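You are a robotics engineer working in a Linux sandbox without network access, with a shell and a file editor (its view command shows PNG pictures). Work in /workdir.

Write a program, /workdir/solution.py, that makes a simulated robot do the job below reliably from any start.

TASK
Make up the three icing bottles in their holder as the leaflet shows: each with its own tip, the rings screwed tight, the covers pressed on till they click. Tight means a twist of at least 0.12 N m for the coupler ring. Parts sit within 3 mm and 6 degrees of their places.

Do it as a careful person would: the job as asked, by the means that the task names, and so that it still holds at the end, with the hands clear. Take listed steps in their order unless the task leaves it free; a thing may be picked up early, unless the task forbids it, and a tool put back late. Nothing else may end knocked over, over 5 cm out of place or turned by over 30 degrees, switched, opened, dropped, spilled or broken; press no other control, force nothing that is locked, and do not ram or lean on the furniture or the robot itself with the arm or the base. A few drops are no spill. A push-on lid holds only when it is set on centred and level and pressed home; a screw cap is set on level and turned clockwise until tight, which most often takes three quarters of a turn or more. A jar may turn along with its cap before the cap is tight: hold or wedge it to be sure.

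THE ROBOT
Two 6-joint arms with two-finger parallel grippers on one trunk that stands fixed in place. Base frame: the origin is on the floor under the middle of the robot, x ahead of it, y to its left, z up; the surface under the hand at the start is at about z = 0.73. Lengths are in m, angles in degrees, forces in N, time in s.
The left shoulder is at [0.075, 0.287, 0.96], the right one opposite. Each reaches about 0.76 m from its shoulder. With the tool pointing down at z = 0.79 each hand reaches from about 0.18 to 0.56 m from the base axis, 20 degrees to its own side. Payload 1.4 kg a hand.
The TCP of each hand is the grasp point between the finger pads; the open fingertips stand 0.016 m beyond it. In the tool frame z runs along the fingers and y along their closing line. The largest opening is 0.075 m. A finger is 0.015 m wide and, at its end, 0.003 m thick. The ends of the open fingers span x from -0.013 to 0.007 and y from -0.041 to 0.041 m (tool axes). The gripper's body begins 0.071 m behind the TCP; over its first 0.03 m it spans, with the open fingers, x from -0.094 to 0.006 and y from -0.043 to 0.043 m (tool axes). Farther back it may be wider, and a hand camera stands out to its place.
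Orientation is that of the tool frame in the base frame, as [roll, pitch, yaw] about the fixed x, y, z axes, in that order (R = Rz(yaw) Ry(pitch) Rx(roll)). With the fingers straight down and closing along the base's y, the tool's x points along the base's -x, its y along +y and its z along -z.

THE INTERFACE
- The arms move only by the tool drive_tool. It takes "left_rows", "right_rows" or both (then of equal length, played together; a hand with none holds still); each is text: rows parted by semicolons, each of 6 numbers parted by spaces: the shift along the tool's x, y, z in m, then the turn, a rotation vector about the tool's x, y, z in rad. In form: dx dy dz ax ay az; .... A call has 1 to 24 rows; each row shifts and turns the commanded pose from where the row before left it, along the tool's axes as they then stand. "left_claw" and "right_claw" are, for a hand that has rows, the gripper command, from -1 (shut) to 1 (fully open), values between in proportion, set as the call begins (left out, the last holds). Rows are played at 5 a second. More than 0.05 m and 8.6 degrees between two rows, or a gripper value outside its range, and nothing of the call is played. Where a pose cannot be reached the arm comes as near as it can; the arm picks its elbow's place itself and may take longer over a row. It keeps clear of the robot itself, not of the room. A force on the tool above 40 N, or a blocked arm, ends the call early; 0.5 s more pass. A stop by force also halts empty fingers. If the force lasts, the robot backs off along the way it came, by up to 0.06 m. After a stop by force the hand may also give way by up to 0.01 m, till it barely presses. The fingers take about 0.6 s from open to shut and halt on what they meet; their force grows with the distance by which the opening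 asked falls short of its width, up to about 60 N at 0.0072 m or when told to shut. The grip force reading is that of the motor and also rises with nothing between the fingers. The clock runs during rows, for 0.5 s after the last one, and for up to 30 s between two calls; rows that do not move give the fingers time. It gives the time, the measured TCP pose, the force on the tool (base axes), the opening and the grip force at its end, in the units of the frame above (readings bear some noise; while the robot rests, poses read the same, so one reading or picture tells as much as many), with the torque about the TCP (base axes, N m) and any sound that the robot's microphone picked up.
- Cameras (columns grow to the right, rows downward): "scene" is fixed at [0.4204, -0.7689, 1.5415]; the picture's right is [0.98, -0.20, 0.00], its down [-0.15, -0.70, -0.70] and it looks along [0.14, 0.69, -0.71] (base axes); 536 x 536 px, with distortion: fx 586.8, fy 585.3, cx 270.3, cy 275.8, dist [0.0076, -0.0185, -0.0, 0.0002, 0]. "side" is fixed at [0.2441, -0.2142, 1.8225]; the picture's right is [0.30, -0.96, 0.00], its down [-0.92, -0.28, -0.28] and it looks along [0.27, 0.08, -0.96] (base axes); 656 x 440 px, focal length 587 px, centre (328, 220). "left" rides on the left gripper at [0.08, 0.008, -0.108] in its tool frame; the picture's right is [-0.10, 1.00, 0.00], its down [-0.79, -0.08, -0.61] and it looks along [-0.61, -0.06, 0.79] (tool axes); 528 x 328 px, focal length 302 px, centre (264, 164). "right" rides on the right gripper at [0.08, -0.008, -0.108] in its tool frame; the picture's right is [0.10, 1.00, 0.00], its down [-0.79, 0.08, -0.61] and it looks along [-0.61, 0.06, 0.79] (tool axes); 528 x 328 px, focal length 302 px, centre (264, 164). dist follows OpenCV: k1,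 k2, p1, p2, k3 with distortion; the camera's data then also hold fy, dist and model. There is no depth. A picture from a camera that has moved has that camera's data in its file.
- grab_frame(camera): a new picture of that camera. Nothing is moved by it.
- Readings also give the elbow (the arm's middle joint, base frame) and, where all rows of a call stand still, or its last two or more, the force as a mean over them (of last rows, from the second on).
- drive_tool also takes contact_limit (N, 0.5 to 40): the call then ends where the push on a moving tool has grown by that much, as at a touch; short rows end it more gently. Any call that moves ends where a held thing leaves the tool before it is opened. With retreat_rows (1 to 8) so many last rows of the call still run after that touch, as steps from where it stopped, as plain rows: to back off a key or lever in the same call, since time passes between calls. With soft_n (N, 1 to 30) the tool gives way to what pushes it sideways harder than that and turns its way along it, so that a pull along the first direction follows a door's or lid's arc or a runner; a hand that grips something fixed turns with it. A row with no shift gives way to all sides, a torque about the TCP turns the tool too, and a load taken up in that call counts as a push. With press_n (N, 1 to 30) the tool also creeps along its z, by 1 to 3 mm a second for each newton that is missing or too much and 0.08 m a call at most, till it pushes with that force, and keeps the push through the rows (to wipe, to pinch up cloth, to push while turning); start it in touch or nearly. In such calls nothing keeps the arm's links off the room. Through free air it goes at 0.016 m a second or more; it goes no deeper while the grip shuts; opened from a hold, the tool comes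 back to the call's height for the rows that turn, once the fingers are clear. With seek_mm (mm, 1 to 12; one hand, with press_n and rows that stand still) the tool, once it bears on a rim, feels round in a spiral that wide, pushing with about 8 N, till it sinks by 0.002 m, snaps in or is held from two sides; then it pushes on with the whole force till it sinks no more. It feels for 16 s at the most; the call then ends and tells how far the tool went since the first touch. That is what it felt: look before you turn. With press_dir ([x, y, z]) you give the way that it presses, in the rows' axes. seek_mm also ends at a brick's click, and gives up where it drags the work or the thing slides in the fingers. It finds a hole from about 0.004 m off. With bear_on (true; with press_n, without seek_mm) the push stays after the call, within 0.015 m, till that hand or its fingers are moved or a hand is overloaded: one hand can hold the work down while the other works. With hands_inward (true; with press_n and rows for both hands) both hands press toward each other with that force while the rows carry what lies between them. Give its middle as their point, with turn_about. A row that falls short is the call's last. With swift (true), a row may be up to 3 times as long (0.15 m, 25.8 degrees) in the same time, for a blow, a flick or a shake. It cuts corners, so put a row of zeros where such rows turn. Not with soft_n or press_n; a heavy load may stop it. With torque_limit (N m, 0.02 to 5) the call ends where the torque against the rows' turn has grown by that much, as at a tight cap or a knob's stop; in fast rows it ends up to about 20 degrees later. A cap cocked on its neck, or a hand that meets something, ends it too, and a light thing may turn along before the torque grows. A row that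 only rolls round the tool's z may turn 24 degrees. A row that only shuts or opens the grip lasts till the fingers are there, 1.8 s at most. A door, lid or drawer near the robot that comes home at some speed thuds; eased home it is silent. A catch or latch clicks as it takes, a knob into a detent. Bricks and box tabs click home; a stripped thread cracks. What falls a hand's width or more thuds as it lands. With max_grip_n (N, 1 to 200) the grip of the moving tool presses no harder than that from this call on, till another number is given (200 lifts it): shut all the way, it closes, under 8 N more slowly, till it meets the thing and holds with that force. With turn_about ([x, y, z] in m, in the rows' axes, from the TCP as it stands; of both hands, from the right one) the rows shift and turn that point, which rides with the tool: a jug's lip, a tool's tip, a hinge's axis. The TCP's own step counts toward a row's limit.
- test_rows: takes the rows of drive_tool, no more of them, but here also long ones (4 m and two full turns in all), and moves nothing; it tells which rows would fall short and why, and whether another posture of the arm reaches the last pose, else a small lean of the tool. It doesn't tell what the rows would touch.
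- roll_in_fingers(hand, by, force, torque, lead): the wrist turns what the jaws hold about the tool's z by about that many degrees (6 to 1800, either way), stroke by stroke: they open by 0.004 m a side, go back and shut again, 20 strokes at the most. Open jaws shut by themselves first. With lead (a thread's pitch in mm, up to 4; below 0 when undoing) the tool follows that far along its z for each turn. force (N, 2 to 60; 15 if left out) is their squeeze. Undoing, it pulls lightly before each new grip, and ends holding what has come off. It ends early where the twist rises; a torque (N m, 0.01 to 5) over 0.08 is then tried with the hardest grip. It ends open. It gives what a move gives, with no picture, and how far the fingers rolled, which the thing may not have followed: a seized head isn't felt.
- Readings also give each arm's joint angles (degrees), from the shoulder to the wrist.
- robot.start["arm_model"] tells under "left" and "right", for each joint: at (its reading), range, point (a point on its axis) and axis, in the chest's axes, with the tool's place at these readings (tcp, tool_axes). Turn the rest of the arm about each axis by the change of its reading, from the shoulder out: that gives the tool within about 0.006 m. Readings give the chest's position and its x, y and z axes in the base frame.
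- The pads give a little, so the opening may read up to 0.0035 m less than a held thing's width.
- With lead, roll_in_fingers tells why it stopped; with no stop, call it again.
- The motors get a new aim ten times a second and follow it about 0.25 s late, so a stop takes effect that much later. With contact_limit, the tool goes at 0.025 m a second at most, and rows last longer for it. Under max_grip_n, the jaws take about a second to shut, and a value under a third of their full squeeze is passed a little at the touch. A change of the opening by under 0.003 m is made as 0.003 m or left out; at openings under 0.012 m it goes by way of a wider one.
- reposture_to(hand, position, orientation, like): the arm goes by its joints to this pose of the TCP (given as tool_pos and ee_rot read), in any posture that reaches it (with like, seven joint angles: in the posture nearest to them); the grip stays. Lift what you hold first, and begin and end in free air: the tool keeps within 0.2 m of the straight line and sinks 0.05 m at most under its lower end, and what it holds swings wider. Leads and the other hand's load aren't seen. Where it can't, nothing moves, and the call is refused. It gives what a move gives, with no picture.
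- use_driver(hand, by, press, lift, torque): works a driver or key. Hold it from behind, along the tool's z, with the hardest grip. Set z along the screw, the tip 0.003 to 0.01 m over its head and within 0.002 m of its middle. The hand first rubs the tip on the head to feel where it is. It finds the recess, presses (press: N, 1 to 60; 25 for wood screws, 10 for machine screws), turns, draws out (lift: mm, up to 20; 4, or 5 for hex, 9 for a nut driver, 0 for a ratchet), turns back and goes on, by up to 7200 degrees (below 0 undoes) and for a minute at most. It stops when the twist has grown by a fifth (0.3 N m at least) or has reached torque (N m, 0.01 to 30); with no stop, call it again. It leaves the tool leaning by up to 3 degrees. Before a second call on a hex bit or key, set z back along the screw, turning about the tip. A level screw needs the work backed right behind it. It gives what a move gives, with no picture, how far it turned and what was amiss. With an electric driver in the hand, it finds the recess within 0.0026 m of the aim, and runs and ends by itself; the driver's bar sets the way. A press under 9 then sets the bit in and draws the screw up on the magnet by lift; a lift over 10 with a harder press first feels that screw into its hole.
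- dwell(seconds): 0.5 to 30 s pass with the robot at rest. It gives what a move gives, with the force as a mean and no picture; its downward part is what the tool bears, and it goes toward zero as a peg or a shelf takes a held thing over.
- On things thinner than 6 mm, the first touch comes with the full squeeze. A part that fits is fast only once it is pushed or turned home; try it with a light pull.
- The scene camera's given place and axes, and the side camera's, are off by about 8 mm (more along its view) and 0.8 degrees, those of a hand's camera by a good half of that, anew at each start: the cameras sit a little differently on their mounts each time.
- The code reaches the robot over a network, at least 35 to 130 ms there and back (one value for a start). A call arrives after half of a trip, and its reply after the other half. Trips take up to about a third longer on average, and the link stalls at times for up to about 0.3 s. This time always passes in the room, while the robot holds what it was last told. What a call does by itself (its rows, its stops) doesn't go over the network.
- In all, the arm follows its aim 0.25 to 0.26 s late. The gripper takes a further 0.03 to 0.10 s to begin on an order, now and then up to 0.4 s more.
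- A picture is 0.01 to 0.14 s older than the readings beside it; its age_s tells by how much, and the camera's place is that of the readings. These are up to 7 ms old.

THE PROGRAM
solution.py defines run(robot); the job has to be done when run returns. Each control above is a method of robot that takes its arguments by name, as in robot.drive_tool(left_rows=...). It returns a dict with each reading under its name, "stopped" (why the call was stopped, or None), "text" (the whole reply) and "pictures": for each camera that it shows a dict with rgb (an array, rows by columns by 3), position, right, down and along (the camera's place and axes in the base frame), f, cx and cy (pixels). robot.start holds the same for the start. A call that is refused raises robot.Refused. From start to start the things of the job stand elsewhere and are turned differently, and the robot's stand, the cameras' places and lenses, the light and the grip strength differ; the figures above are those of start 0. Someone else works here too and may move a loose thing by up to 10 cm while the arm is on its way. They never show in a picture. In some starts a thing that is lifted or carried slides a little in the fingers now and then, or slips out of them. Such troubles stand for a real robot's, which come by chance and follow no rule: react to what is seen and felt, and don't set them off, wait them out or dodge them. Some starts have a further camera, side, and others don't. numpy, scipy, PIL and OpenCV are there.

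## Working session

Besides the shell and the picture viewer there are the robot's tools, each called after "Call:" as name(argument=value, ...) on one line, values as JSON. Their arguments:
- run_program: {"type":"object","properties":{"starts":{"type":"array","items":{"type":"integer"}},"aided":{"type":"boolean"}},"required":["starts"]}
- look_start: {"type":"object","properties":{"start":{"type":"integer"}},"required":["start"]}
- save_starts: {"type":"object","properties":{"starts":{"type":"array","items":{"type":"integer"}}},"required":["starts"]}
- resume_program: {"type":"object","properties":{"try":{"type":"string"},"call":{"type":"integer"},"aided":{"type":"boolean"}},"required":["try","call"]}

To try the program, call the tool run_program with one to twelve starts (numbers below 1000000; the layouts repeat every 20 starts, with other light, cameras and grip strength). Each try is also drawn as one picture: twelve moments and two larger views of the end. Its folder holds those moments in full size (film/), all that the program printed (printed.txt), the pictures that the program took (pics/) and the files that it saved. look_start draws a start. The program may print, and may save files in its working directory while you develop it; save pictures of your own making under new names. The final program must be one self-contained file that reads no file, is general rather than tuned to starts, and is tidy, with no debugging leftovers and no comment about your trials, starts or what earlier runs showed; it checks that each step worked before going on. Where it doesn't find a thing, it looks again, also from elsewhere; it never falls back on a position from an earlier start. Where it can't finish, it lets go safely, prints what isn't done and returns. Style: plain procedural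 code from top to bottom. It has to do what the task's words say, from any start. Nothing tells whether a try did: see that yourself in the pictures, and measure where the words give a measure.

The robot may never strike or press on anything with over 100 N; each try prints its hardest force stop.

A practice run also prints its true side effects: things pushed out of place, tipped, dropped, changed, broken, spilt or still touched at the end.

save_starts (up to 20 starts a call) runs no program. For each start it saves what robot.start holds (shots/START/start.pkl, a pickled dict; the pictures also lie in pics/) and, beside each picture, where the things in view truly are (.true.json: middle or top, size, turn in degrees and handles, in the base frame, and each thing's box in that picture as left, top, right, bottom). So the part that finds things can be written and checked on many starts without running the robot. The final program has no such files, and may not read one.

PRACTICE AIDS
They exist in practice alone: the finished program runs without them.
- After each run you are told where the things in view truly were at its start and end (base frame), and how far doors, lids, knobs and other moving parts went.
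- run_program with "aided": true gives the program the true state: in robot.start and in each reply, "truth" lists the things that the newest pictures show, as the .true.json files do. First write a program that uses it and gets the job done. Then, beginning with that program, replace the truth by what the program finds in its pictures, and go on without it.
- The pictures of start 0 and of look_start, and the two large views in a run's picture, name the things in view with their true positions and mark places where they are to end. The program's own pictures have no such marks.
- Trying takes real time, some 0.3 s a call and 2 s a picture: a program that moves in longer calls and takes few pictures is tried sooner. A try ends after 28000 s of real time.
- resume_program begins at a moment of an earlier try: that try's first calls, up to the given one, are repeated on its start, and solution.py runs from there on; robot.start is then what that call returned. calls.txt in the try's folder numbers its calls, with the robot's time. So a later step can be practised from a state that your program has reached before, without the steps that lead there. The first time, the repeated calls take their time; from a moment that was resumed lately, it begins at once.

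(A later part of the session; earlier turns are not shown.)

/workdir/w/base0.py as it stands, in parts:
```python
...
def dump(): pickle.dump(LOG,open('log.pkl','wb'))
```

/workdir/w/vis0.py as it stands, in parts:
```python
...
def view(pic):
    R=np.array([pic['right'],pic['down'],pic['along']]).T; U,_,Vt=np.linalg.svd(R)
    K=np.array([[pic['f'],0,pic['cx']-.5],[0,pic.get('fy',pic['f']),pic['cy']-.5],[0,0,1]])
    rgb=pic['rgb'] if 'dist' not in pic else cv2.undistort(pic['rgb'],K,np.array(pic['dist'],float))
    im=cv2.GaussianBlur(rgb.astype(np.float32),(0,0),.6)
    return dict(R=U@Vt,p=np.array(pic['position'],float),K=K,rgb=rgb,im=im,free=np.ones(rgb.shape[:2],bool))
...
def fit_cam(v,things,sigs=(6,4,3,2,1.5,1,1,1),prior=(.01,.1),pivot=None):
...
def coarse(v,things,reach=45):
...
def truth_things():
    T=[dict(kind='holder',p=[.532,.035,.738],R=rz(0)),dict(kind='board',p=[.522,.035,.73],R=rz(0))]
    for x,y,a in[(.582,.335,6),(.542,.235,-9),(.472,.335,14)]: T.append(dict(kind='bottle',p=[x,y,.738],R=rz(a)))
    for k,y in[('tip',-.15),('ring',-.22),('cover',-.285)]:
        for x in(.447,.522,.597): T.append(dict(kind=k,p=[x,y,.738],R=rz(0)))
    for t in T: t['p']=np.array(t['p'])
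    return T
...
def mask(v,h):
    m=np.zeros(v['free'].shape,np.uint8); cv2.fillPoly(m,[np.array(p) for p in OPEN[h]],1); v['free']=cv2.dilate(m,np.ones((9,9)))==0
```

Call:
run_program(starts=[0,1,2,3,4,5], aided=true)

```text
start 0: the program ran to its end; ended at 86 s after 88 calls; force stops 0; side effects: none; picture: runs/004_start0/film.png
truly, at the start (base frame, m): marble bottle holder middle [0.532, 0.035, 0.761], turned -90.0 degrees; pink icing bottle middle [0.582, 0.335, 0.793], turned -84.0 degrees; gold piping tip middle [0.597, -0.15, 0.759], turned -90.0 degrees; green icing bottle middle [0.542, 0.235, 0.793], turned -99.0 degrees; silver piping tip middle [0.447, -0.15, 0.759], turned -90.0 degrees; yellow icing bottle middle [0.472, 0.335, 0.793], turned -76.0 degrees; black piping tip middle [0.522, -0.15, 0.759], turned -90.0 degrees; coupler ring middle [0.447, -0.22, 0.746], turned 180.0 degrees; tip cover middle [0.447, -0.285, 0.748], turned 180.0 degrees; coupler ring middle [0.522, -0.22, 0.746], turned 180.0 degrees; tip cover middle [0.522, -0.285, 0.748], turned 180.0 degrees; coupler ring middle [0.597, -0.22, 0.746], turned 180.0 degrees; tip cover middle [0.597, -0.285, 0.748], turned 180.0 degrees; bottle board middle [0.522, 0.035, 0.734], turned -90.0 degrees
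truly, at the end (base frame, m): marble bottle holder middle [0.532, 0.035, 0.761], turned -90.0 degrees; pink icing bottle middle [0.582, 0.335, 0.793], turned -84.0 degrees; gold piping tip middle [0.597, -0.15, 0.759], turned -90.0 degrees; green icing bottle middle [0.542, 0.235, 0.793], turned -99.0 degrees; silver piping tip middle [0.447, -0.15, 0.759], turned -90.0 degrees; yellow icing bottle middle [0.472, 0.335, 0.793], turned -76.0 degrees; black piping tip middle [0.522, -0.15, 0.759], turned -90.0 degrees; coupler ring middle [0.447, -0.22, 0.746], turned 180.0 degrees; tip cover middle [0.447, -0.285, 0.748], turned 180.0 degrees; coupler ring middle [0.522, -0.22, 0.746], turned 180.0 degrees; tip cover middle [0.522, -0.285, 0.748], turned 180.0 degrees; coupler ring middle [0.597, -0.22, 0.746], turned 180.0 degrees; tip cover middle [0.597, -0.285, 0.748], turned 180.0 degrees; bottle board middle [0.522, 0.035, 0.734], turned -90.0 degrees
0.2  0.6 -0. ] F [1.3, -0.3, 1.5] M [-0.06, 0.05, -0.02] w 0.0751 0.1 q [-3.7, 18.5, 0.0, 105.1, 32.1, 92.5, 5.8] None
  65.2 left cmd [0.54 0.24 0.89] err mm [-0.7  1.9  1. ] deg [ 0.4 -0.5  0.5] F [-4.7, 1.5, -1.8] M [-0.01, -0.07, -0.05] w 0.0751 0.0 q [6.9, 35.2, 0.0, 79.8, 39.7, 89.3, -2.5] None
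  66.9 left cmd [0.5   0.115 0.92 ] err mm [-1.2 -0.1  0.7] deg [-0.2 -0.2 -0.1] F [-2.8, 1.5, -0.5] M [-0.05, -0.02, -0.04] w 0.0751 0.1 q [24.3, 33.9, 0.0, 74.7, 48.2, 99.9, 22.2] None
  68.5 left cmd [0.53  0.115 0.85 ] err mm [-0.3 -1.6  2.7] deg [-0.2 -0.4 -0.4] F [2.6, -2.4, -0.5] M [0.06, 0.03, -0.04] w 0.0751 0.1 q [22.9, 50.3, 0.0, 61.1, 53.2, 103.3, 40.7] None
  70.2 left cmd [0.53  0.115 0.85 ] err mm [-2.   0.  -3.1] deg [0.4 0.4 0. ] F [2.5, -2.0, -0.2] M [-0.01, 0.04, 0.01] w 0.0751 0.0 q [22.0, 48.5, 0.0, 65.9, 46.6, 94.3, 11.3] None
  72.0 left cmd [0.53  0.115 0.85 ] err mm [-0.5 -0.7 -0.8] deg [ 0.  -0.1 -0.2] F [2.9, -1.3, 0.0] M [-0.01, 0.02, 0.05] w 0.0751 0.1 q [21.0, 48.4, 0.0, 65.6, 46.9, 83.7, -18.1] None
  74.1 left cmd [0.53  0.035 0.85 ] err mm [1.2 0.9 2.2] deg [ 0.3 -0.5  0.4] F [4.6, -2.2, 0.5] M [0.03, 0.04, 0.02] w 0.0751 0.1 q [27.2, 56.6, 0.0, 50.4, 53.8, 73.9, -39.7] None
  75.8 left cmd [0.53  0.035 0.85 ] err mm [-0.5  0.6 -2.9] deg [ 0.4  0.3 -0.3] F [5.3, -2.5, 0.5] M [0.03, 0.05, -0.05] w 0.0751 0.1 q [28.8, 52.8, 0.0, 59.0, 44.1, 85.4, -10.4] None
  77.7 left cmd [0.53  0.035 0.85 ] err mm [0.3 0.6 0.2] deg [-0.1 -0.2 -0.2] F [-2.4, 2.2, 0.3] M [-0.03, -0.03, 0.02] w 0.0751 0.1 q [30.5, 52.7, 0.0, 58.5, 44.9, 98.4, 18.5] None
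  79.4 left cmd [0.53  0.035 0.85 ] err mm [0.7 0.4 2. ] deg [-0.2 -0.3 -0. ] F [-3.2, 2.5, -0.4] M [-0.02, -0.01, -0.05] w 0.0751 0.0 q [31.9, 59.1, 0.0, 45.5, 59.0, 109.4, 49.1] None
  81.1 left cmd [0.53  0.035 0.85 ] err mm [-1.5  0.  -4.1] deg [0.5 0.1 0.1] F [5.2, -2.5, 0.9] M [0.03, 0.07, 0.01] w 0.0751 0.0 q [30.7, 53.3, 0.0, 58.2, 45.3, 99.0, 18.9] None
  82.3 left cmd [ 0.53  -0.045  0.86 ] err mm [-0.1  0.1  2.2] deg [-0.1  0.2 -0. ] F [-4.7, 2.8, -0.5] M [-0.03, -0.04, -0.07] w 0.0751 0.1 q [39.0, 56.7, 0.0, 51.2, 40.8, 105.9, 24.6] None
  83.8 left cmd [0.48 0.   0.92] err mm [-1.7 -1.  -4.9] deg [0.3 0.1 0.3] F [3.4, -2.6, 0.3] M [0.0, -0.05, 0.0] w 0.0751 0.1 q [36.3, 51.7, 0.0, 44.5, 64.8, 95.8, 15.6] None
  85.5 left cmd [0.42 0.1  0.95] err mm [ 0.8 -0.3 -2.4] deg [ 0.2 -0.3  0.1] F [3.8, -3.5, 1.1] M [0.05, 0.0, 0.01] w 0.0751 0.0 q [28.3, 45.0, 0.0, 49.3, 85.5, 90.4, 8.4] None

start 1: the program ran to its end; ended at 82 s after 88 calls; force stops 0; side effects: none; picture: runs/004_start1/film.png
truly, at the start (base frame, m): marble bottle holder middle [0.532, 0.035, 0.761], turned -90.0 degrees; pink icing bottle middle [0.582, 0.335, 0.793], turned -84.0 degrees; gold piping tip middle [0.597, -0.15, 0.759], turned -90.0 degrees; green icing bottle middle [0.542, 0.235, 0.793], turned -99.0 degrees; silver piping tip middle [0.447, -0.15, 0.759], turned -90.0 degrees; yellow icing bottle middle [0.472, 0.335, 0.793], turned -76.0 degrees; black piping tip middle [0.522, -0.15, 0.759], turned -90.0 degrees; coupler ring middle [0.447, -0.22, 0.746], turned 180.0 degrees; tip cover middle [0.447, -0.285, 0.748], turned 180.0 degrees; coupler ring middle [0.522, -0.22, 0.746], turned 180.0 degrees; tip cover middle [0.522, -0.285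, 0.748], turned 180.0 degrees; coupler ring middle [0.597, -0.22, 0.746], turned 180.0 degrees; tip cover middle [0.597, -0.285, 0.748], turned 180.0 degrees; bottle board middle [0.522, 0.035, 0.734], turned -90.0 degrees
truly, at the end (base frame, m): marble bottle holder middle [0.532, 0.035, 0.761], turned -90.0 degrees; pink icing bottle middle [0.582, 0.335, 0.793], turned -84.0 degrees; gold piping tip middle [0.597, -0.15, 0.759], turned -90.0 degrees; green icing bottle middle [0.542, 0.235, 0.793], turned -99.0 degrees; silver piping tip middle [0.447, -0.15, 0.759], turned -90.0 degrees; yellow icing bottle middle [0.472, 0.335, 0.793], turned -76.0 degrees; black piping tip middle [0.522, -0.15, 0.759], turned -90.0 degrees; coupler ring middle [0.447, -0.22, 0.746], turned 180.0 degrees; tip cover middle [0.447, -0.285, 0.748], turned 180.0 degrees; coupler ring middle [0.522, -0.22, 0.746], turned 180.0 degrees; tip cover middle [0.522, -0.285, 0.748], turned 180.0 degrees; coupler ring middle [0.597, -0.22, 0.746], turned 180.0 degrees; tip cover middle [0.597, -0.285, 0.748], turned 180.0 degrees; bottle board middle [0.522, 0.035, 0.734], turned -90.0 degrees
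-2.6 -2.6] deg [-0.1  0.8  0.1] F [1.5, 0.0, -0.6] M [-0.01, 0.04, 0.03] w 0.075 0.0 q [-3.4, 18.8, 0.0, 104.8, 32.4, 92.7, 6.0] None
  62.3 left cmd [0.54 0.24 0.89] err mm [-1.4  2.   1.3] deg [ 0.3 -0.2  0.6] F [-5.3, 1.4, -0.8] M [0.0, 0.01, -0.01] w 0.075 0.0 q [6.9, 35.3, 0.0, 79.4, 40.2, 89.3, -2.5] None
  63.9 left cmd [0.5   0.115 0.92 ] err mm [-0.9 -2.3  2.1] deg [-0.4 -0.3 -0.5] F [1.4, 1.0, -0.1] M [-0.03, 0.01, -0.02] w 0.075 0.1 q [24.5, 33.9, 0.0, 74.4, 48.2, 99.7, 22.1] None
  65.3 left cmd [0.53  0.115 0.85 ] err mm [-0.7 -2.5  1.5] deg [-0.2 -0.3 -0.2] F [0.3, 0.3, 0.4] M [0.01, 0.03, -0.05] w 0.075 0.0 q [22.9, 50.5, 0.0, 61.0, 53.2, 103.4, 41.0] None
  66.8 left cmd [0.53  0.115 0.85 ] err mm [-1.6  0.6 -4.1] deg [0.6 0.4 0.1] F [-0.9, 0.8, -0.6] M [-0.02, -0.01, 0.07] w 0.075 0.2 q [22.0, 48.7, 0.0, 65.8, 46.5, 94.6, 11.3] None
  68.5 left cmd [0.53  0.115 0.85 ] err mm [-2.4 -1.7 -3.2] deg [0.2 0.1 0.2] F [-5.0, 1.3, 0.1] M [0.0, -0.04, 0.0] w 0.075 0.1 q [21.3, 48.5, 0.0, 66.0, 46.7, 84.0, -17.5] None
  70.5 left cmd [0.53  0.035 0.85 ] err mm [0.1 2.3 0.8] deg [ 0.2 -0.3  0.4] F [5.1, -2.2, -1.4] M [0.04, 0.05, 0.02] w 0.075 0.0 q [27.1, 56.3, 0.0, 51.3, 53.4, 73.8, -39.8] None
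  72.1 left cmd [0.53  0.035 0.85 ] err mm [-1.3  1.3 -4.9] deg [ 0.4  0.8 -0.1] F [-0.3, 1.5, 0.1] M [-0.06, 0.05, -0.04] w 0.075 0.1 q [28.7, 53.1, 0.0, 58.8, 44.4, 85.2, -10.3] None
  74.0 left cmd [0.53  0.035 0.85 ] err mm [-0.1  0.1  2.6] deg [-0.3 -0.1 -0.3] F [-2.2, 0.9, -0.5] M [-0.01, -0.04, 0.03] w 0.075 0.0 q [30.5, 52.7, 0.0, 58.0, 45.5, 98.2, 18.5] None
  75.5 left cmd [0.53  0.035 0.85 ] err mm [-0.3  0.1  1.4] deg [-0.1 -0.1  0.1] F [-5.5, 3.8, -0.4] M [-0.02, 0.0, -0.06] w 0.075 0.0 q [32.0, 59.3, 0.0, 45.1, 59.4, 109.5, 49.3] None
  77.3 left cmd [0.53  0.035 0.85 ] err mm [-1.2  0.4 -4.5] deg [0.5 0.3 0.2] F [4.5, -2.4, 0.9] M [0.08, 0.01, 0.02] w 0.075 0.0 q [30.7, 53.6, 0.0, 57.9, 45.6, 98.9, 18.9] None
  78.5 left cmd [ 0.53  -0.045  0.86 ] err mm [-2.   0.6  2.5] deg [ 0.1  0.3 -0.1] F [-4.2, 4.5, -0.2] M [-0.03, -0.04, 0.0] w 0.075 0.1 q [39.1, 56.2, 0.0, 51.9, 40.7, 106.0, 24.5] None
  80.0 left cmd [0.48 0.   0.92] err mm [ 0.3 -0.2 -5. ] deg [0.  0.1 0.3] F [2.7, -1.9, 0.7] M [0.0, -0.01, 0.0] w 0.075 0.0 q [36.0, 51.8, 0.0, 44.4, 64.6, 95.5, 15.4] None
  81.5 left cmd [0.42 0.1  0.95] err mm [-0.4  0.3 -3.9] deg [ 0.4  0.2 -0. ] F [-3.3, 1.3, -0.7] M [-0.03, -0.06, 0.03] w 0.075 0.0 q [28.3, 45.2, 0.0, 49.4, 85.7, 90.3, 8.3] None

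start 2: the program ran to its end; ended at 85 s after 88 calls; force stops 0; side effects: none; picture: runs/004_start2/film.png
truly, at the start (base frame, m): marble bottle holder middle [0.532, 0.035, 0.761], turned -90.0 degrees; pink icing bottle middle [0.582, 0.335, 0.793], turned -84.0 degrees; gold piping tip middle [0.597, -0.15, 0.759], turned -90.0 degrees; green icing bottle middle [0.542, 0.235, 0.793], turned -99.0 degrees; silver piping tip middle [0.447, -0.15, 0.759], turned -90.0 degrees; yellow icing bottle middle [0.472, 0.335, 0.793], turned -76.0 degrees; black piping tip middle [0.522, -0.15, 0.759], turned -90.0 degrees; coupler ring middle [0.447, -0.22, 0.746], turned 180.0 degrees; tip cover middle [0.447, -0.285, 0.748], turned 180.0 degrees; coupler ring middle [0.522, -0.22, 0.746], turned 180.0 degrees; tip cover middle [0.522, -0.285, 0.748], turned 180.0 degrees; coupler ring middle [0.597, -0.22, 0.746], turned 180.0 degrees; tip cover middle [0.597, -0.285, 0.748], turned 180.0 degrees; bottle board middle [0.522, 0.035, 0.734], turned -90.0 degrees
truly, at the end (base frame, m): marble bottle holder middle [0.532, 0.035, 0.761], turned -90.0 degrees; pink icing bottle middle [0.582, 0.335, 0.793], turned -84.0 degrees; gold piping tip middle [0.597, -0.15, 0.759], turned -90.0 degrees; green icing bottle middle [0.542, 0.235, 0.793], turned -99.0 degrees; silver piping tip middle [0.447, -0.15, 0.759], turned -90.0 degrees; yellow icing bottle middle [0.472, 0.335, 0.793], turned -76.0 degrees; black piping tip middle [0.522, -0.15, 0.759], turned -90.0 degrees; coupler ring middle [0.447, -0.22, 0.746], turned 180.0 degrees; tip cover middle [0.447, -0.285, 0.748], turned 180.0 degrees; coupler ring middle [0.522, -0.22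, 0.746], turned 180.0 degrees; tip cover middle [0.522, -0.285, 0.748], turned 180.0 degrees; coupler ring middle [0.597, -0.22, 0.746], turned 180.0 degrees; tip cover middle [0.597, -0.285, 0.748], turned 180.0 degrees; bottle board middle [0.522, 0.035, 0.734], turned -90.0 degrees
.5] deg [-0.2  0.5  0.3] F [3.2, 0.8, 0.4] M [-0.01, 0.05, 0.0] w 0.075 0.0 q [-3.7, 18.2, 0.0, 104.9, 32.5, 92.6, 6.0] None
  64.9 left cmd [0.54 0.24 0.89] err mm [-0.8  1.7  3.4] deg [ 0.2 -0.3  0.3] F [-3.5, 0.8, -0.9] M [0.0, -0.01, -0.02] w 0.075 0.1 q [6.9, 35.1, 0.0, 79.3, 40.3, 89.1, -2.6] None
  66.6 left cmd [0.5   0.115 0.92 ] err mm [-0.3 -0.3  0.6] deg [-0.3 -0.2 -0.2] F [-1.0, 0.5, -0.3] M [-0.08, -0.03, -0.03] w 0.075 0.1 q [24.3, 34.0, 0.0, 74.6, 48.0, 99.8, 22.1] None
  68.2 left cmd [0.53  0.115 0.85 ] err mm [ 1.5 -1.7  2.1] deg [-0.3 -0.4 -0.3] F [3.5, -1.6, 0.1] M [0.0, 0.02, 0.02] w 0.075 0.0 q [22.8, 50.7, 0.0, 60.5, 53.3, 103.2, 40.7] None
  69.9 left cmd [0.53  0.115 0.85 ] err mm [-0.7  0.1 -3.7] deg [ 0.4  0.5 -0.1] F [0.8, 0.0, -0.1] M [0.01, -0.02, 0.05] w 0.075 0.0 q [21.9, 48.9, 0.0, 65.3, 46.8, 94.2, 11.1] None
  71.5 left cmd [0.53  0.115 0.85 ] err mm [-1.9  1.1 -2.9] deg [0.6 0.  0.4] F [-0.2, -0.3, -0.1] M [0.0, -0.02, 0.03] w 0.075 0.1 q [21.1, 48.3, 0.0, 66.2, 46.7, 84.3, -17.7] None
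  73.4 left cmd [0.53  0.035 0.85 ] err mm [0.2 3.2 2.8] deg [ 0.3 -0.6  0.5] F [-4.8, 2.7, -0.8] M [-0.03, -0.04, 0.01] w 0.075 0.1 q [27.1, 55.8, 0.0, 51.7, 53.2, 74.0, -39.8] None
  75.2 left cmd [0.53  0.035 0.85 ] err mm [-1.3  1.9 -5. ] deg [0.2 0.6 0.1] F [-2.5, 1.6, -0.2] M [0.0, -0.04, -0.02] w 0.075 0.0 q [28.6, 52.8, 0.0, 59.5, 43.8, 85.1, -10.2] None
  77.0 left cmd [0.53  0.035 0.85 ] err mm [1.2 0.8 1.1] deg [-0.2 -0.2 -0.3] F [-1.7, 0.1, -0.1] M [0.0, -0.02, -0.05] w 0.075 0.0 q [30.4, 52.9, 0.0, 58.1, 45.2, 98.2, 18.3] None
  78.7 left cmd [0.53  0.035 0.85 ] err mm [-0.2  1.2  1.8] deg [-0.4 -0.3 -0.1] F [-1.9, 1.8, -0.6] M [-0.04, 0.02, -0.02] w 0.075 0.0 q [31.8, 58.3, 0.0, 46.9, 58.2, 109.3, 48.9] None
  80.4 left cmd [0.53  0.035 0.85 ] err mm [-1.4  0.6 -4.7] deg [ 0.4  0.4 -0. ] F [4.7, -2.9, 0.0] M [0.02, 0.05, 0.06] w 0.075 0.1 q [30.6, 53.4, 0.0, 58.1, 45.4, 98.7, 18.7] None
  81.8 left cmd [ 0.53  -0.045  0.86 ] err mm [-1.1 -2.6  2.5] deg [-0.1  0.1 -0.5] F [-5.4, 3.7, -1.2] M [-0.03, 0.0, -0.06] w 0.075 0.0 q [39.3, 56.8, 0.0, 50.9, 40.9, 105.9, 24.4] None
  83.2 left cmd [0.48 0.   0.92] err mm [-1.8 -0.7 -5.7] deg [ 0.5  0.1 -0. ] F [-2.5, 2.6, -1.3] M [-0.02, -0.04, 0.04] w 0.075 0.1 q [36.3, 51.7, 0.0, 44.9, 64.6, 95.8, 15.2] None
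  84.9 left cmd [0.42 0.1  0.95] err mm [-1.2 -1.1 -4.2] deg [ 0.4 -0.   0.3] F [4.4, -1.5, 1.7] M [0.05, 0.0, -0.01] w 0.075 0.1 q [28.5, 44.9, 0.0, 50.0, 85.3, 90.4, 8.8] None

start 3: the program ran to its end; ended at 90 s after 88 calls; force stops 0; side effects: none; picture: runs/004_start3/film.png
truly, at the start (base frame, m): marble bottle holder middle [0.532, 0.035, 0.761], turned -90.0 degrees; pink icing bottle middle [0.582, 0.335, 0.793], turned -84.0 degrees; gold piping tip middle [0.597, -0.15, 0.759], turned -90.0 degrees; green icing bottle middle [0.542, 0.235, 0.793], turned -99.0 degrees; silver piping tip middle [0.447, -0.15, 0.759], turned -90.0 degrees; yellow icing bottle middle [0.472, 0.335, 0.793], turned -76.0 degrees; black piping tip middle [0.522, -0.15, 0.759], turned -90.0 degrees; coupler ring middle [0.447, -0.22, 0.746], turned 180.0 degrees; tip cover middle [0.447, -0.285, 0.748], turned 180.0 degrees; coupler ring middle [0.522, -0.22, 0.746], turned 180.0 degrees; tip cover middle [0.522, -0.285, 0.748], turned 180.0 degrees; coupler ring middle [0.597, -0.22, 0.746], turned 180.0 degrees; tip cover middle [0.597, -0.285, 0.748], turned 180.0 degrees; bottle board middle [0.522, 0.035, 0.734], turned -90.0 degrees
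truly, at the end (base frame, m): marble bottle holder middle [0.532, 0.035, 0.761], turned -90.0 degrees; pink icing bottle middle [0.582, 0.335, 0.793], turned -84.0 degrees; gold piping tip middle [0.597, -0.15, 0.759], turned -90.0 degrees; green icing bottle middle [0.542, 0.235, 0.793], turned -99.0 degrees; silver piping tip middle [0.447, -0.15, 0.759], turned -90.0 degrees; yellow icing bottle middle [0.472, 0.335, 0.793], turned -76.0 degrees; black piping tip middle [0.522, -0.15, 0.759], turned -90.0 degrees; coupler ring middle [0.447, -0.22, 0.746], turned 180.0 degrees; tip cover middle [0.447, -0.285, 0.748], turned 180.0 degrees; coupler ring middle [0.522, -0.22, 0.746], turned 180.0 degrees; tip cover middle [0.522, -0.285, 0.748], turned 180.0 degrees; coupler ring middle [0.597, -0.22, 0.746], turned 180.0 degrees; tip cover middle [0.597, -0.285, 0.748], turned 180.0 degrees; bottle board middle [0.522, 0.035, 0.734], turned -90.0 degrees
eg [-0.2  0.3 -0.1] F [2.5, 0.4, -0.3] M [0.01, 0.05, 0.03] w 0.0751 0.1 q [-3.8, 18.5, 0.0, 105.3, 31.7, 92.3, 5.6] None
  68.5 left cmd [0.54 0.24 0.89] err mm [-2.8  2.9  1.5] deg [ 0.1 -0.3  0.3] F [-4.1, 1.2, -0.9] M [-0.01, -0.09, -0.01] w 0.0751 0.1 q [6.7, 34.7, 0.0, 80.3, 39.7, 88.9, -2.8] None
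  70.3 left cmd [0.5   0.115 0.92 ] err mm [-0.8  0.3 -0.6] deg [-0.  -0.2 -0.5] F [-4.3, 2.1, -1.6] M [-0.08, -0.05, -0.03] w 0.0751 0.0 q [24.3, 33.9, 0.0, 75.0, 47.8, 99.9, 21.8] None
  71.8 left cmd [0.53  0.115 0.85 ] err mm [-0.9 -1.2  1.5] deg [-0.3 -0.4 -0.4] F [0.4, -0.9, 0.4] M [-0.01, 0.02, -0.04] w 0.0751 0.1 q [22.8, 50.0, 0.0, 62.0, 52.5, 103.2, 40.7] None
  73.6 left cmd [0.53  0.115 0.85 ] err mm [-1.8  0.8 -3.3] deg [ 0.5  0.2 -0. ] F [3.2, -1.9, 0.4] M [0.0, 0.04, 0.01] w 0.0751 0.1 q [21.9, 48.3, 0.0, 66.3, 46.1, 94.4, 11.1] None
  75.4 left cmd [0.53  0.115 0.85 ] err mm [0.1 0.6 0.4] deg [ 0.4 -0.3  0.1] F [-1.9, 1.3, -0.2] M [0.0, -0.07, 0.03] w 0.0751 0.0 q [21.0, 48.3, 0.0, 65.5, 47.1, 84.1, -18.0] None
  77.3 left cmd [0.53  0.035 0.85 ] err mm [2.2 5.2 0.4] deg [ 0.1 -0.3  0.7] F [-6.0, 2.0, -0.4] M [0.03, -0.04, 0.03] w 0.0751 0.0 q [26.7, 56.3, 0.0, 51.4, 53.2, 73.6, -39.8] None
  79.1 left cmd [0.53  0.035 0.85 ] err mm [-0.7  2.5 -2.8] deg [0.2 0.6 0. ] F [-1.4, 0.3, 0.1] M [0.01, 0.02, -0.02] w 0.0751 0.1 q [28.6, 52.6, 0.0, 59.2, 44.2, 85.2, -10.3] None
  81.1 left cmd [0.53  0.035 0.85 ] err mm [1.5 1.5 1.2] deg [-0.4 -0.2  0.1] F [2.6, -1.8, -0.3] M [0.0, -0.04, 0.0] w 0.0751 0.1 q [30.3, 52.7, 0.0, 58.3, 45.0, 98.2, 18.7] None
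  82.9 left cmd [0.53  0.035 0.85 ] err mm [0.4 1.5 1.9] deg [-0.1 -0.2 -0.1] F [-3.1, 1.8, -0.2] M [-0.01, 0.0, -0.03] w 0.0751 0.1 q [31.8, 58.9, 0.0, 45.8, 58.9, 109.5, 49.0] None
  84.7 left cmd [0.53  0.035 0.85 ] err mm [-2.2  1.4 -5.6] deg [0.6 0.8 0. ] F [-1.1, 0.8, -0.6] M [0.02, -0.05, 0.05] w 0.0751 0.0 q [30.6, 53.7, 0.0, 57.8, 45.9, 98.7, 18.7] None
  86.0 left cmd [ 0.53  -0.045  0.86 ] err mm [-0.8  2.9  1.6] deg [ 0.1  0.2 -0.1] F [-3.0, 2.9, 1.0] M [-0.01, 0.0, -0.03] w 0.0751 0.1 q [38.9, 55.9, 0.0, 52.6, 40.1, 106.0, 24.2] None
  87.6 left cmd [0.48 0.   0.92] err mm [ 0.   0.9 -3. ] deg [ 0.2  0.  -0. ] F [-3.4, 2.2, -0.4] M [-0.01, -0.06, 0.03] w 0.0751 0.0 q [36.0, 51.5, 0.0, 44.6, 64.7, 95.6, 15.0] None
  89.4 left cmd [0.42 0.1  0.95] err mm [ 0.2 -1.2 -2.7] deg [0.2 0.  0.1] F [5.4, -3.1, 0.0] M [0.02, 0.05, -0.01] w 0.0751 0.0 q [28.4, 45.4, 0.0, 48.8, 86.0, 90.2, 8.4] None

start 4: the program ran to its end; ended at 86 s after 88 calls; force stops 0; side effects: none; picture: runs/004_start4/film.png
truly, at the start (base frame, m): marble bottle holder middle [0.532, 0.035, 0.761], turned -90.0 degrees; pink icing bottle middle [0.582, 0.335, 0.793], turned -84.0 degrees; gold piping tip middle [0.597, -0.15, 0.759], turned -90.0 degrees; green icing bottle middle [0.542, 0.235, 0.793], turned -99.0 degrees; silver piping tip middle [0.447, -0.15, 0.759], turned -90.0 degrees; yellow icing bottle middle [0.472, 0.335, 0.793], turned -76.0 degrees; black piping tip middle [0.522, -0.15, 0.759], turned -90.0 degrees; coupler ring middle [0.447, -0.22, 0.746], turned 180.0 degrees; tip cover middle [0.447, -0.285, 0.748], turned 180.0 degrees; coupler ring middle [0.522, -0.22, 0.746], turned 180.0 degrees; tip cover middle [0.522, -0.285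, 0.748], turned 180.0 degrees; coupler ring middle [0.597, -0.22, 0.746], turned 180.0 degrees; tip cover middle [0.597, -0.285, 0.748], turned 180.0 degrees; bottle board middle [0.522, 0.035, 0.734], turned -90.0 degrees
truly, at the end (base frame, m): marble bottle holder middle [0.532, 0.035, 0.761], turned -90.0 degrees; pink icing bottle middle [0.582, 0.335, 0.793], turned -84.0 degrees; gold piping tip middle [0.597, -0.15, 0.759], turned -90.0 degrees; green icing bottle middle [0.542, 0.235, 0.793], turned -99.0 degrees; silver piping tip middle [0.447, -0.15, 0.759], turned -90.0 degrees; yellow icing bottle middle [0.472, 0.335, 0.793], turned -76.0 degrees; black piping tip middle [0.522, -0.15, 0.759], turned -90.0 degrees; coupler ring middle [0.447, -0.22, 0.746], turned 180.0 degrees; tip cover middle [0.447, -0.285, 0.748], turned 180.0 degrees; coupler ring middle [0.522, -0.22, 0.746], turned 180.0 degrees; tip cover middle [0.522, -0.285, 0.748], turned 180.0 degrees; coupler ring middle [0.597, -0.22, 0.746], turned 180.0 degrees; tip cover middle [0.597, -0.285, 0.748], turned 180.0 degrees; bottle board middle [0.522, 0.035, 0.734], turned -90.0 degrees
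 1.4 -1.8  0. ] deg [-0.2  0.1  0. ] F [4.0, -0.9, -0.2] M [-0.02, 0.03, -0.02] w 0.075 0.0 q [-3.6, 18.5, 0.0, 104.8, 32.0, 92.5, 5.9] None
  65.9 left cmd [0.54 0.24 0.89] err mm [-1.3  1.1  1.2] deg [ 0.1 -0.   0.3] F [-3.6, 0.8, 0.0] M [-0.04, -0.05, -0.02] w 0.075 0.1 q [6.9, 35.5, 0.0, 79.1, 40.5, 88.9, -2.6] None
  67.8 left cmd [0.5   0.115 0.92 ] err mm [ 0.5 -1.8  4. ] deg [-0.3 -0.4 -0.3] F [2.1, -1.0, 0.6] M [0.03, 0.05, -0.04] w 0.075 0.1 q [24.4, 34.1, 0.0, 73.7, 48.7, 99.8, 22.1] None
  69.3 left cmd [0.53  0.115 0.85 ] err mm [-1.6 -1.4  1.4] deg [-0.2  0.2 -0.5] F [-6.1, 2.9, -0.5] M [-0.03, -0.04, 0.0] w 0.075 0.0 q [22.8, 50.5, 0.0, 60.8, 53.7, 103.1, 40.6] None
  71.0 left cmd [0.53  0.115 0.85 ] err mm [-1.4 -0.1 -4.4] deg [0.3 0.3 0.1] F [0.7, 0.6, -1.0] M [0.03, -0.02, 0.05] w 0.075 0.1 q [22.0, 48.6, 0.0, 66.0, 46.3, 94.3, 11.3] None
  72.7 left cmd [0.53  0.115 0.85 ] err mm [-0.8 -1.  -0.4] deg [ 0.2 -0.2  0.1] F [0.9, -0.4, -0.2] M [0.02, 0.0, 0.01] w 0.075 0.0 q [21.1, 48.4, 0.0, 65.5, 47.0, 83.9, -17.8] None
  74.6 left cmd [0.53  0.035 0.85 ] err mm [-0.4  1.6  1.8] deg [ 0.  -0.3  0.6] F [-1.7, 0.7, -0.1] M [-0.01, 0.0, 0.04] w 0.075 0.0 q [27.2, 55.9, 0.0, 51.8, 53.1, 73.6, -39.5] None
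  76.3 left cmd [0.53  0.035 0.85 ] err mm [-0.7  0.9 -4.8] deg [0.2 0.6 0.1] F [3.1, -2.1, 0.3] M [0.03, 0.04, -0.05] w 0.075 0.1 q [28.7, 53.0, 0.0, 59.1, 43.9, 85.1, -10.2] None
  78.3 left cmd [0.53  0.035 0.85 ] err mm [0.9 0.9 2.2] deg [-0.3 -0.2 -0. ] F [-2.8, 0.2, -0.9] M [0.02, -0.01, -0.04] w 0.075 0.0 q [30.4, 52.6, 0.0, 58.3, 45.1, 98.3, 18.6] None
  80.0 left cmd [0.53  0.035 0.85 ] err mm [1.  1.8 0.9] deg [-0.1 -0.2 -0.1] F [4.6, -3.0, 0.3] M [0.09, 0.02, -0.04] w 0.075 0.1 q [31.7, 59.1, 0.0, 45.7, 58.8, 109.4, 48.9] None
  81.7 left cmd [0.53  0.035 0.85 ] err mm [-2.  -0.1 -5. ] deg [0.5 0.7 0.2] F [0.2, -0.3, -0.2] M [-0.01, 0.0, 0.05] w 0.075 0.0 q [30.7, 53.9, 0.0, 57.2, 46.2, 98.7, 19.1] None
  83.0 left cmd [ 0.53  -0.045  0.86 ] err mm [-0.4  0.8  3.5] deg [-0.1  0.1 -0.4] F [2.2, -2.6, 0.7] M [0.02, 0.07, 0.0] w 0.075 0.1 q [39.0, 56.2, 0.0, 51.8, 40.4, 105.9, 24.2] None
  84.5 left cmd [0.48 0.   0.92] err mm [-2.1 -0.9 -4.3] deg [0.5 0.1 0.2] F [-4.6, 3.8, -1.8] M [-0.06, -0.03, 0.0] w 0.075 0.1 q [36.4, 51.8, 0.0, 44.2, 65.1, 95.9, 15.5] None
  86.3 left cmd [0.42 0.1  0.95] err mm [ 0.  -1.  -3.1] deg [ 0.2 -0.2 -0.2] F [5.3, -2.7, 1.0] M [0.01, 0.0, 0.0] w 0.075 0.0 q [28.4, 45.0, 0.0, 49.4, 85.5, 90.3, 8.2] None

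start 5: the program ran to its end; ended at 90 s after 88 calls; force stops 0; side effects: none; picture: runs/004_start5/film.png
truly, at the start (base frame, m): marble bottle holder middle [0.532, 0.035, 0.761], turned -90.0 degrees; pink icing bottle middle [0.582, 0.335, 0.793], turned -84.0 degrees; gold piping tip middle [0.597, -0.15, 0.759], turned -90.0 degrees; green icing bottle middle [0.542, 0.235, 0.793], turned -99.0 degrees; silver piping tip middle [0.447, -0.15, 0.759], turned -90.0 degrees; yellow icing bottle middle [0.472, 0.335, 0.793], turned -76.0 degrees; black piping tip middle [0.522, -0.15, 0.759], turned -90.0 degrees; coupler ring middle [0.447, -0.22, 0.746], turned 180.0 degrees; tip cover middle [0.447, -0.285, 0.748], turned 180.0 degrees; coupler ring middle [0.522, -0.22, 0.746], turned 180.0 degrees; tip cover middle [0.522, -0.285, 0.748], turned 180.0 degrees; coupler ring middle [0.597, -0.22, 0.746], turned 180.0 degrees; tip cover middle [0.597, -0.285, 0.748], turned 180.0 degrees; bottle board middle [0.522, 0.035, 0.734], turned -90.0 degrees
truly, at the end (base frame, m): marble bottle holder middle [0.532, 0.035, 0.761], turned -90.0 degrees; pink icing bottle middle [0.582, 0.335, 0.793], turned -84.0 degrees; gold piping tip middle [0.597, -0.15, 0.759], turned -90.0 degrees; green icing bottle middle [0.542, 0.235, 0.793], turned -99.0 degrees; silver piping tip middle [0.447, -0.15, 0.759], turned -90.0 degrees; yellow icing bottle middle [0.472, 0.335, 0.793], turned -76.0 degrees; black piping tip middle [0.522, -0.15, 0.759], turned -90.0 degrees; coupler ring middle [0.447, -0.22, 0.746], turned 180.0 degrees; tip cover middle [0.447, -0.285, 0.748], turned 180.0 degrees; coupler ring middle [0.522, -0.22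, 0.746], turned 180.0 degrees; tip cover middle [0.522, -0.285, 0.748], turned 180.0 degrees; coupler ring middle [0.597, -0.22, 0.746], turned 180.0 degrees; tip cover middle [0.597, -0.285, 0.748], turned 180.0 degrees; bottle board middle [0.522, 0.035, 0.734], turned -90.0 degrees
-1.  -1.  -2.2] deg [-0.1  0.6  0.1] F [0.9, 0.1, 1.2] M [-0.02, 0.07, -0.03] w 0.075 0.2 q [-3.7, 18.5, 0.0, 105.1, 32.1, 92.7, 5.8] None
  68.0 left cmd [0.54 0.24 0.89] err mm [-1.5  2.2  1.1] deg [ 0.3 -0.4  0.6] F [-3.6, 0.2, -1.3] M [-0.02, -0.01, 0.02] w 0.075 0.1 q [6.8, 35.0, 0.0, 79.9, 39.7, 89.2, -2.5] None
  69.9 left cmd [0.5   0.115 0.92 ] err mm [-0.8  0.5  0.7] deg [-0.2 -0.3 -0.2] F [-3.8, 0.9, -0.8] M [0.0, -0.02, -0.05] w 0.075 0.0 q [24.2, 33.8, 0.0, 75.0, 47.9, 99.8, 22.0] None
  71.5 left cmd [0.53  0.115 0.85 ] err mm [-0.9 -2.   1. ] deg [-0.4 -0.  -0.3] F [-4.1, 2.2, -0.2] M [-0.05, -0.04, -0.01] w 0.075 0.0 q [22.8, 50.4, 0.0, 61.3, 53.1, 103.0, 40.8] None
  73.2 left cmd [0.53  0.115 0.85 ] err mm [-2.2 -0.4 -3.8] deg [0.4 0.3 0. ] F [2.4, -0.2, 0.0] M [0.03, 0.03, 0.05] w 0.075 0.0 q [22.1, 48.4, 0.0, 66.2, 46.2, 94.4, 11.3] None
  75.0 left cmd [0.53  0.115 0.85 ] err mm [-2.4 -1.  -1.9] deg [0.1 0.2 0.2] F [-4.3, 2.9, -2.0] M [-0.05, -0.02, 0.05] w 0.075 0.0 q [21.2, 48.3, 0.0, 66.1, 46.8, 83.8, -17.6] None
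  77.0 left cmd [0.53  0.035 0.85 ] err mm [0.8 1.3 1.1] deg [ 0.1 -0.5  0.5] F [-0.2, -0.3, 0.6] M [0.01, -0.02, 0.03] w 0.075 0.1 q [27.2, 56.2, 0.0, 51.4, 53.0, 73.7, -39.6] None
  78.8 left cmd [0.53  0.035 0.85 ] err mm [-1.6  2.2 -4.7] deg [0.3 0.4 0.1] F [4.6, -2.2, 0.1] M [0.03, 0.05, -0.07] w 0.075 0.0 q [28.7, 52.5, 0.0, 60.0, 43.5, 85.3, -10.3] None
  81.0 left cmd [0.53  0.035 0.85 ] err mm [0.1 1.1 1.8] deg [-0.1 -0.3  0.1] F [4.4, -1.8, 0.7] M [0.03, 0.01, -0.06] w 0.075 0.0 q [30.4, 52.5, 0.0, 58.6, 45.0, 98.5, 18.7] None
  82.8 left cmd [0.53  0.035 0.85 ] err mm [0.7 0.5 1.5] deg [-0.5 -0.3  0. ] F [-3.8, 2.5, -1.5] M [-0.02, -0.05, 0.0] w 0.075 0.1 q [31.8, 58.8, 0.0, 46.1, 58.5, 109.1, 49.1] None
  84.8 left cmd [0.53  0.035 0.85 ] err mm [-2.2  0.4 -5.9] deg [0.5 0.5 0.3] F [-3.4, 2.2, -1.0] M [0.0, -0.04, 0.02] w 0.075 0.1 q [30.7, 53.5, 0.0, 58.2, 45.4, 98.8, 19.0] None
  86.2 left cmd [ 0.53  -0.045  0.86 ] err mm [-1.2  0.9  1.2] deg [-0.1  0.1 -0.3] F [1.4, -2.0, 1.2] M [0.0, 0.1, -0.06] w 0.075 0.1 q [39.0, 56.0, 0.0, 52.8, 39.7, 105.9, 24.2] None
  87.8 left cmd [0.48 0.   0.92] err mm [-1.4 -0.5 -4.6] deg [0.3 0.3 0.2] F [-3.9, 3.8, -0.7] M [-0.01, -0.06, -0.04] w 0.075 0.1 q [36.2, 51.9, 0.0, 44.2, 65.1, 95.6, 15.4] None
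  89.6 left cmd [0.42 0.1  0.95] err mm [ 0.  -3.4 -3.9] deg [ 0.2 -0.2 -0.1] F [5.1, -2.3, 1.0] M [0.0, 0.01, 0.02] w 0.075 0.1 q [28.7, 45.4, 0.0, 49.0, 85.6, 90.2, 8.6] None
```

```bash
cd /workdir; python3 - <<'E'
import re
s=open('w/vis0.py').read()
a=s.index("PROF={"); b=s.index("N=48")
s=s[:a]+"""PROF={
 'bottle':[(0,13.7,0,0),(0,13.7,8.3,0),(72,13.7,8.3,1),(80,13.7,8.3,0),(87.5,0,17.2,0),(87.6,0,14.4,0),(99.3,0,14.4,0),(99.3,0,10.1,0),(108.5,0,9.2,0),(111,0,7.9,0),(111,0,5.7,1),(100,0,5.7,0)],
 'tip':[(0,0,0,0),(0,0,14.2,0),(1.5,0,14.2,0),(1.5,0,12.6,0),(10,0,11.7,0),(42,0,3.8,0),(42,0,0,0)],
 'ring':[(0,0,15.5,0),(0,0,18.8,0),(13.1,0,18.8,0),(16,0,17.2,0),(16,0,12.8,1),(13,0,12.8,0)],
 'cover':[(0,0,0,0),(0,0,10.1,0),(16,0,10.1,0),(20,0,7.5,0),(20,0,0,0)]}
DIM=dict(L=128,W=42,H=46,pitch=82,pk=23.2,dotr=10,dotz=24)
"""+s[b:]
open('w/vis0.py','w').write(s)
E
cat > w/t3.py <<'E'
import sys,time; sys.path.insert(0,'w')
from vis0 import *; from mont import *
T=truth_things(); OUT=[]
for s in range(6):
    L=pickle.load(open(f'runs/004_start{s}/log.pkl','rb'))
    for i,r in enumerate(L):
        if r['tag']: continue
        h=list(r['pictures'])[0]; v=view(pic(r)); mask(v,h); v['free']=cv2.erode(v['free'].astype(np.uint8),np.ones((15,15)))>0; p0,R0=v['p'].copy(),v['R'].copy()
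        coarse(v,T); q=fit_cam(v,T)
        tp=np.array(r['last'][h+'_tool_pos']); D=v['R']@R0.T
        Rt=Rot.from_euler('xyz',r['last'][h+'_ee_rot'],degrees=True).as_matrix()
        w=np.degrees(Rot.from_matrix(D).as_rotvec())
        if s in(1,): print(s,i,h,'q %.2f'%q,'dtcp',np.round((v['p']+D@(tp-p0)-tp)*1000,1),'rot',np.round(w,1),'tool',np.round(w@Rt,1))
        OUT.append(dict(s=s,i=i,h=h,q=q,p0=p0,R0=R0,p=v['p'],R=v['R'],tp=tp,Rt=Rt,j=np.array(r['last'][h+'_joint angles']),dt=(v['p']+D@(tp-p0)-tp),w=w))
    for h in('left','right'):
        O=[o for o in OUT if o['s']==s and o['h']==h]
        print(s,h,'q min %.2f'%min(o['q'] for o in O),'dt',np.round(np.median([o['dt'] for o in O],0)*1000,1),np.round(np.std([o['dt'] for o in O],0)*1000,1),'w tool',np.round(np.median([o['w']@o['Rt'] for o in O],0),1),np.round(np.std([o['w']@o['Rt'] for o in O],0),1))
pickle.dump(OUT,open('w/cal.pkl','wb'))
E
python3 w/t3.py
```

```text
0 left q min 0.71 dt [-5.4 -1.   5.8] [1.8 1.8 1.4] w tool [ 0.  -2.2  1.1] [0.9 0.4 0.3]
0 right q min 0.73 dt [-1.5 -4.5  7.5] [2.9 1.6 0.8] w tool [ 0.4 -1.4  0.6] [0.6 0.5 0.3]
1 10 right q 0.79 dtcp [-2.1 -0.2  2. ] rot [-0.8 -0.   1.2] tool [ 0.8 -0.  -1.2]
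1 11 right q 0.73 dtcp [-3.2 -2.3 -0.5] rot [-1.   0.1  0.4] tool [ 0.7  0.2 -0.9]
1 12 right q 0.72 dtcp [-3.8 -0.3 -0.7] rot [-1.   0.1  0.6] tool [ 0.6  0.1 -1. ]
1 13 right q 0.73 dtcp [-4.7  0.4 -1.7] rot [-1.   0.   0.5] tool [ 0.5 -0.1 -1. ]
1 14 right q 0.75 dtcp [-3.6 -2.8 -1.2] rot [-1.1  0.2  0.3] tool [ 0.8  0.2 -0.8]
1 15 right q 0.81 dtcp [-2.5 -1.6 -0.7] rot [-1.2  0.   0.6] tool [ 0.8 -0.4 -1. ]
1 16 right q 0.78 dtcp [-3.1 -2.5 -1.2] rot [-1.5 -0.2  0.6] tool [ 1.1  0.1 -1.2]
1 17 right q 0.75 dtcp [-2.3 -3.2 -1.3] rot [-1.8  0.   0.6] tool [ 1.   1.2 -1.1]
1 18 right q 0.82 dtcp [-1.  -2.9 -2. ] rot [-1.6 -0.9  0.6] tool [ 1.   1.2 -1.2]
1 19 right q 0.74 dtcp [-2.  -3.8 -1.7] rot [-1.7  0.1  0.6] tool [ 0.9  1.2 -1.1]
1 20 right q 0.79 dtcp [-3.2 -2.2 -1. ] rot [-1.6 -0.3  0.7] tool [ 1.2 -0.  -1.3]
1 21 right q 0.72 dtcp [-1.3 -4.1 -2.2] rot [-1.6 -0.5  0.4] tool [ 1.1  0.3 -1.2]
1 22 right q 0.69 dtcp [-0.8 -4.  -4.1] rot [-1.7 -0.9  0.2] tool [ 1.2  0.4 -1.4]
1 23 right q 0.75 dtcp [-3.5 -1.3 -0.9] rot [-1.6 -0.6  0.9] tool [ 1.3  0.  -1.4]
1 24 right q 0.77 dtcp [-1.8 -2.2  0.3] rot [-1.2 -0.5  1.1] tool [ 1.3 -0.1 -1.1]
1 25 left q 0.83 dtcp [ 3.2 -2.5 -2.5] rot [-1.8  0.1  1.8] tool [ 1.8  0.1 -1.8]
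1 26 left q 0.77 dtcp [ 2.9 -2.1 -1.9] rot [-2.3  0.   0.8] tool [ 1.8  0.4 -1.6]
1 27 left q 0.81 dtcp [ 2.3  0.6 -2.4] rot [-2.2  0.4  1. ] tool [ 1.6  0.  -1.9]
1 28 left q 0.87 dtcp [ 2.6  1.7 -4.1] rot [-2.   1.   0.9] tool [ 1.4  1.  -1.6]
1 29 left q 0.78 dtcp [ 3.3  1.8 -4. ] rot [-1.9  0.8  1.1] tool [ 1.1  1.4 -1.6]
1 30 left q 0.82 dtcp [ 1.7  0.3 -4.2] rot [-1.8  1.   1. ] tool [ 1.5  0.7 -1.6]
1 31 left q 0.81 dtcp [ 0.2 -0.2 -3. ] rot [-1.5  1.5  1.2] tool [ 1.6  0.2 -1.8]
1 32 left q 0.87 dtcp [-1.   1.7 -3.5] rot [-1.1  2.   1.3] tool [ 1.5 -0.4 -2.1]
1 33 left q 0.81 dtcp [ 0.7  1.4 -3.5] rot [-1.3  1.8  1. ] tool [ 1.6  0.5 -1.8]
1 34 left q 0.85 dtcp [ 2.9  2.2 -4. ] rot [-1.7  1.5  0.9] tool [ 1.4  1.2 -1.6]
1 35 left q 0.84 dtcp [ 4.1  4.5 -4.6] rot [-1.8  1.1  1.1] tool [ 0.7  1.7 -1.6]
1 36 left q 0.84 dtcp [ 1.6  0.5 -5. ] rot [-1.5  1.4  0.7] tool [ 1.2  1.2 -1.4]
1 37 left q 0.83 dtcp [ 3.4  2.1 -5.5] rot [-1.4  1.6  0.3] tool [ 1.2  1.3 -1.2]
1 38 left q 0.83 dtcp [ 1.  -0.8 -5.5] rot [-1.2  1.6  1. ] tool [ 1.2  1.1 -1.4]
1 39 left q 0.79 dtcp [ 1.2 -1.8 -4.7] rot [-1.4  0.7  1.8] tool [ 1.6  0.1 -1.8]
1 left q min 0.77 dt [ 2.3  0.6 -4. ] [1.4 1.8 1.1] w tool [ 1.5  0.7 -1.6] [0.3 0.6 0.2]
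1 right q min 0.69 dt [-2.5 -2.3 -1.2] [1.1 1.3 1.3] w tool [ 1.   0.1 -1.1] [0.2 0.5 0.2]
2 left q min 0.71 dt [ 0.5 -3.9 -2. ] [1.  1.3 1.3] w tool [ 1.5 -0.4  3.2] [0.5 0.5 0.1]
2 right q min 0.44 dt [ 6.7  0.4 -5.9] [2.2 2.5 1.4] w tool [-0.1  1.5 -0.2] [0.4 0.4 0.3]
3 left q min 0.65 dt [ 0.3  6.  -4.9] [1.3 2.2 1.5] w tool [-1.5  1.5  2.2] [0.7 0.6 0.4]
3 right q min 0.68 dt [-3.5 -3.4  0.7] [1.3 2.7 2.2] w tool [-0.3  1.5  2.5] [0.4 0.4 0.2]
4 left q min 0.63 dt [ 4.2  0.  -3.4] [1.4 2.2 1.9] w tool [ 1.7 -1.3 -1.4] [0.7 0.7 0.2]
4 right q min 0.63 dt [2.4 7.6 3.3] [0.8 2.4 2.4] w tool [ 1.4 -2.9 -4.8] [0.8 0.9 0.4]
5 left q min 0.72 dt [ 2.4  2.1 -8.8] [1.2 1.5 1. ] w tool [-1.5  0.6  0.7] [0.5 0.7 0.3]
5 right q min 0.66 dt [ 1.6 -5.4 -0.3] [2.1 1.9 1.1] w tool [ 0.1 -1.  -1.7] [0.4 0.5 0.3]
```

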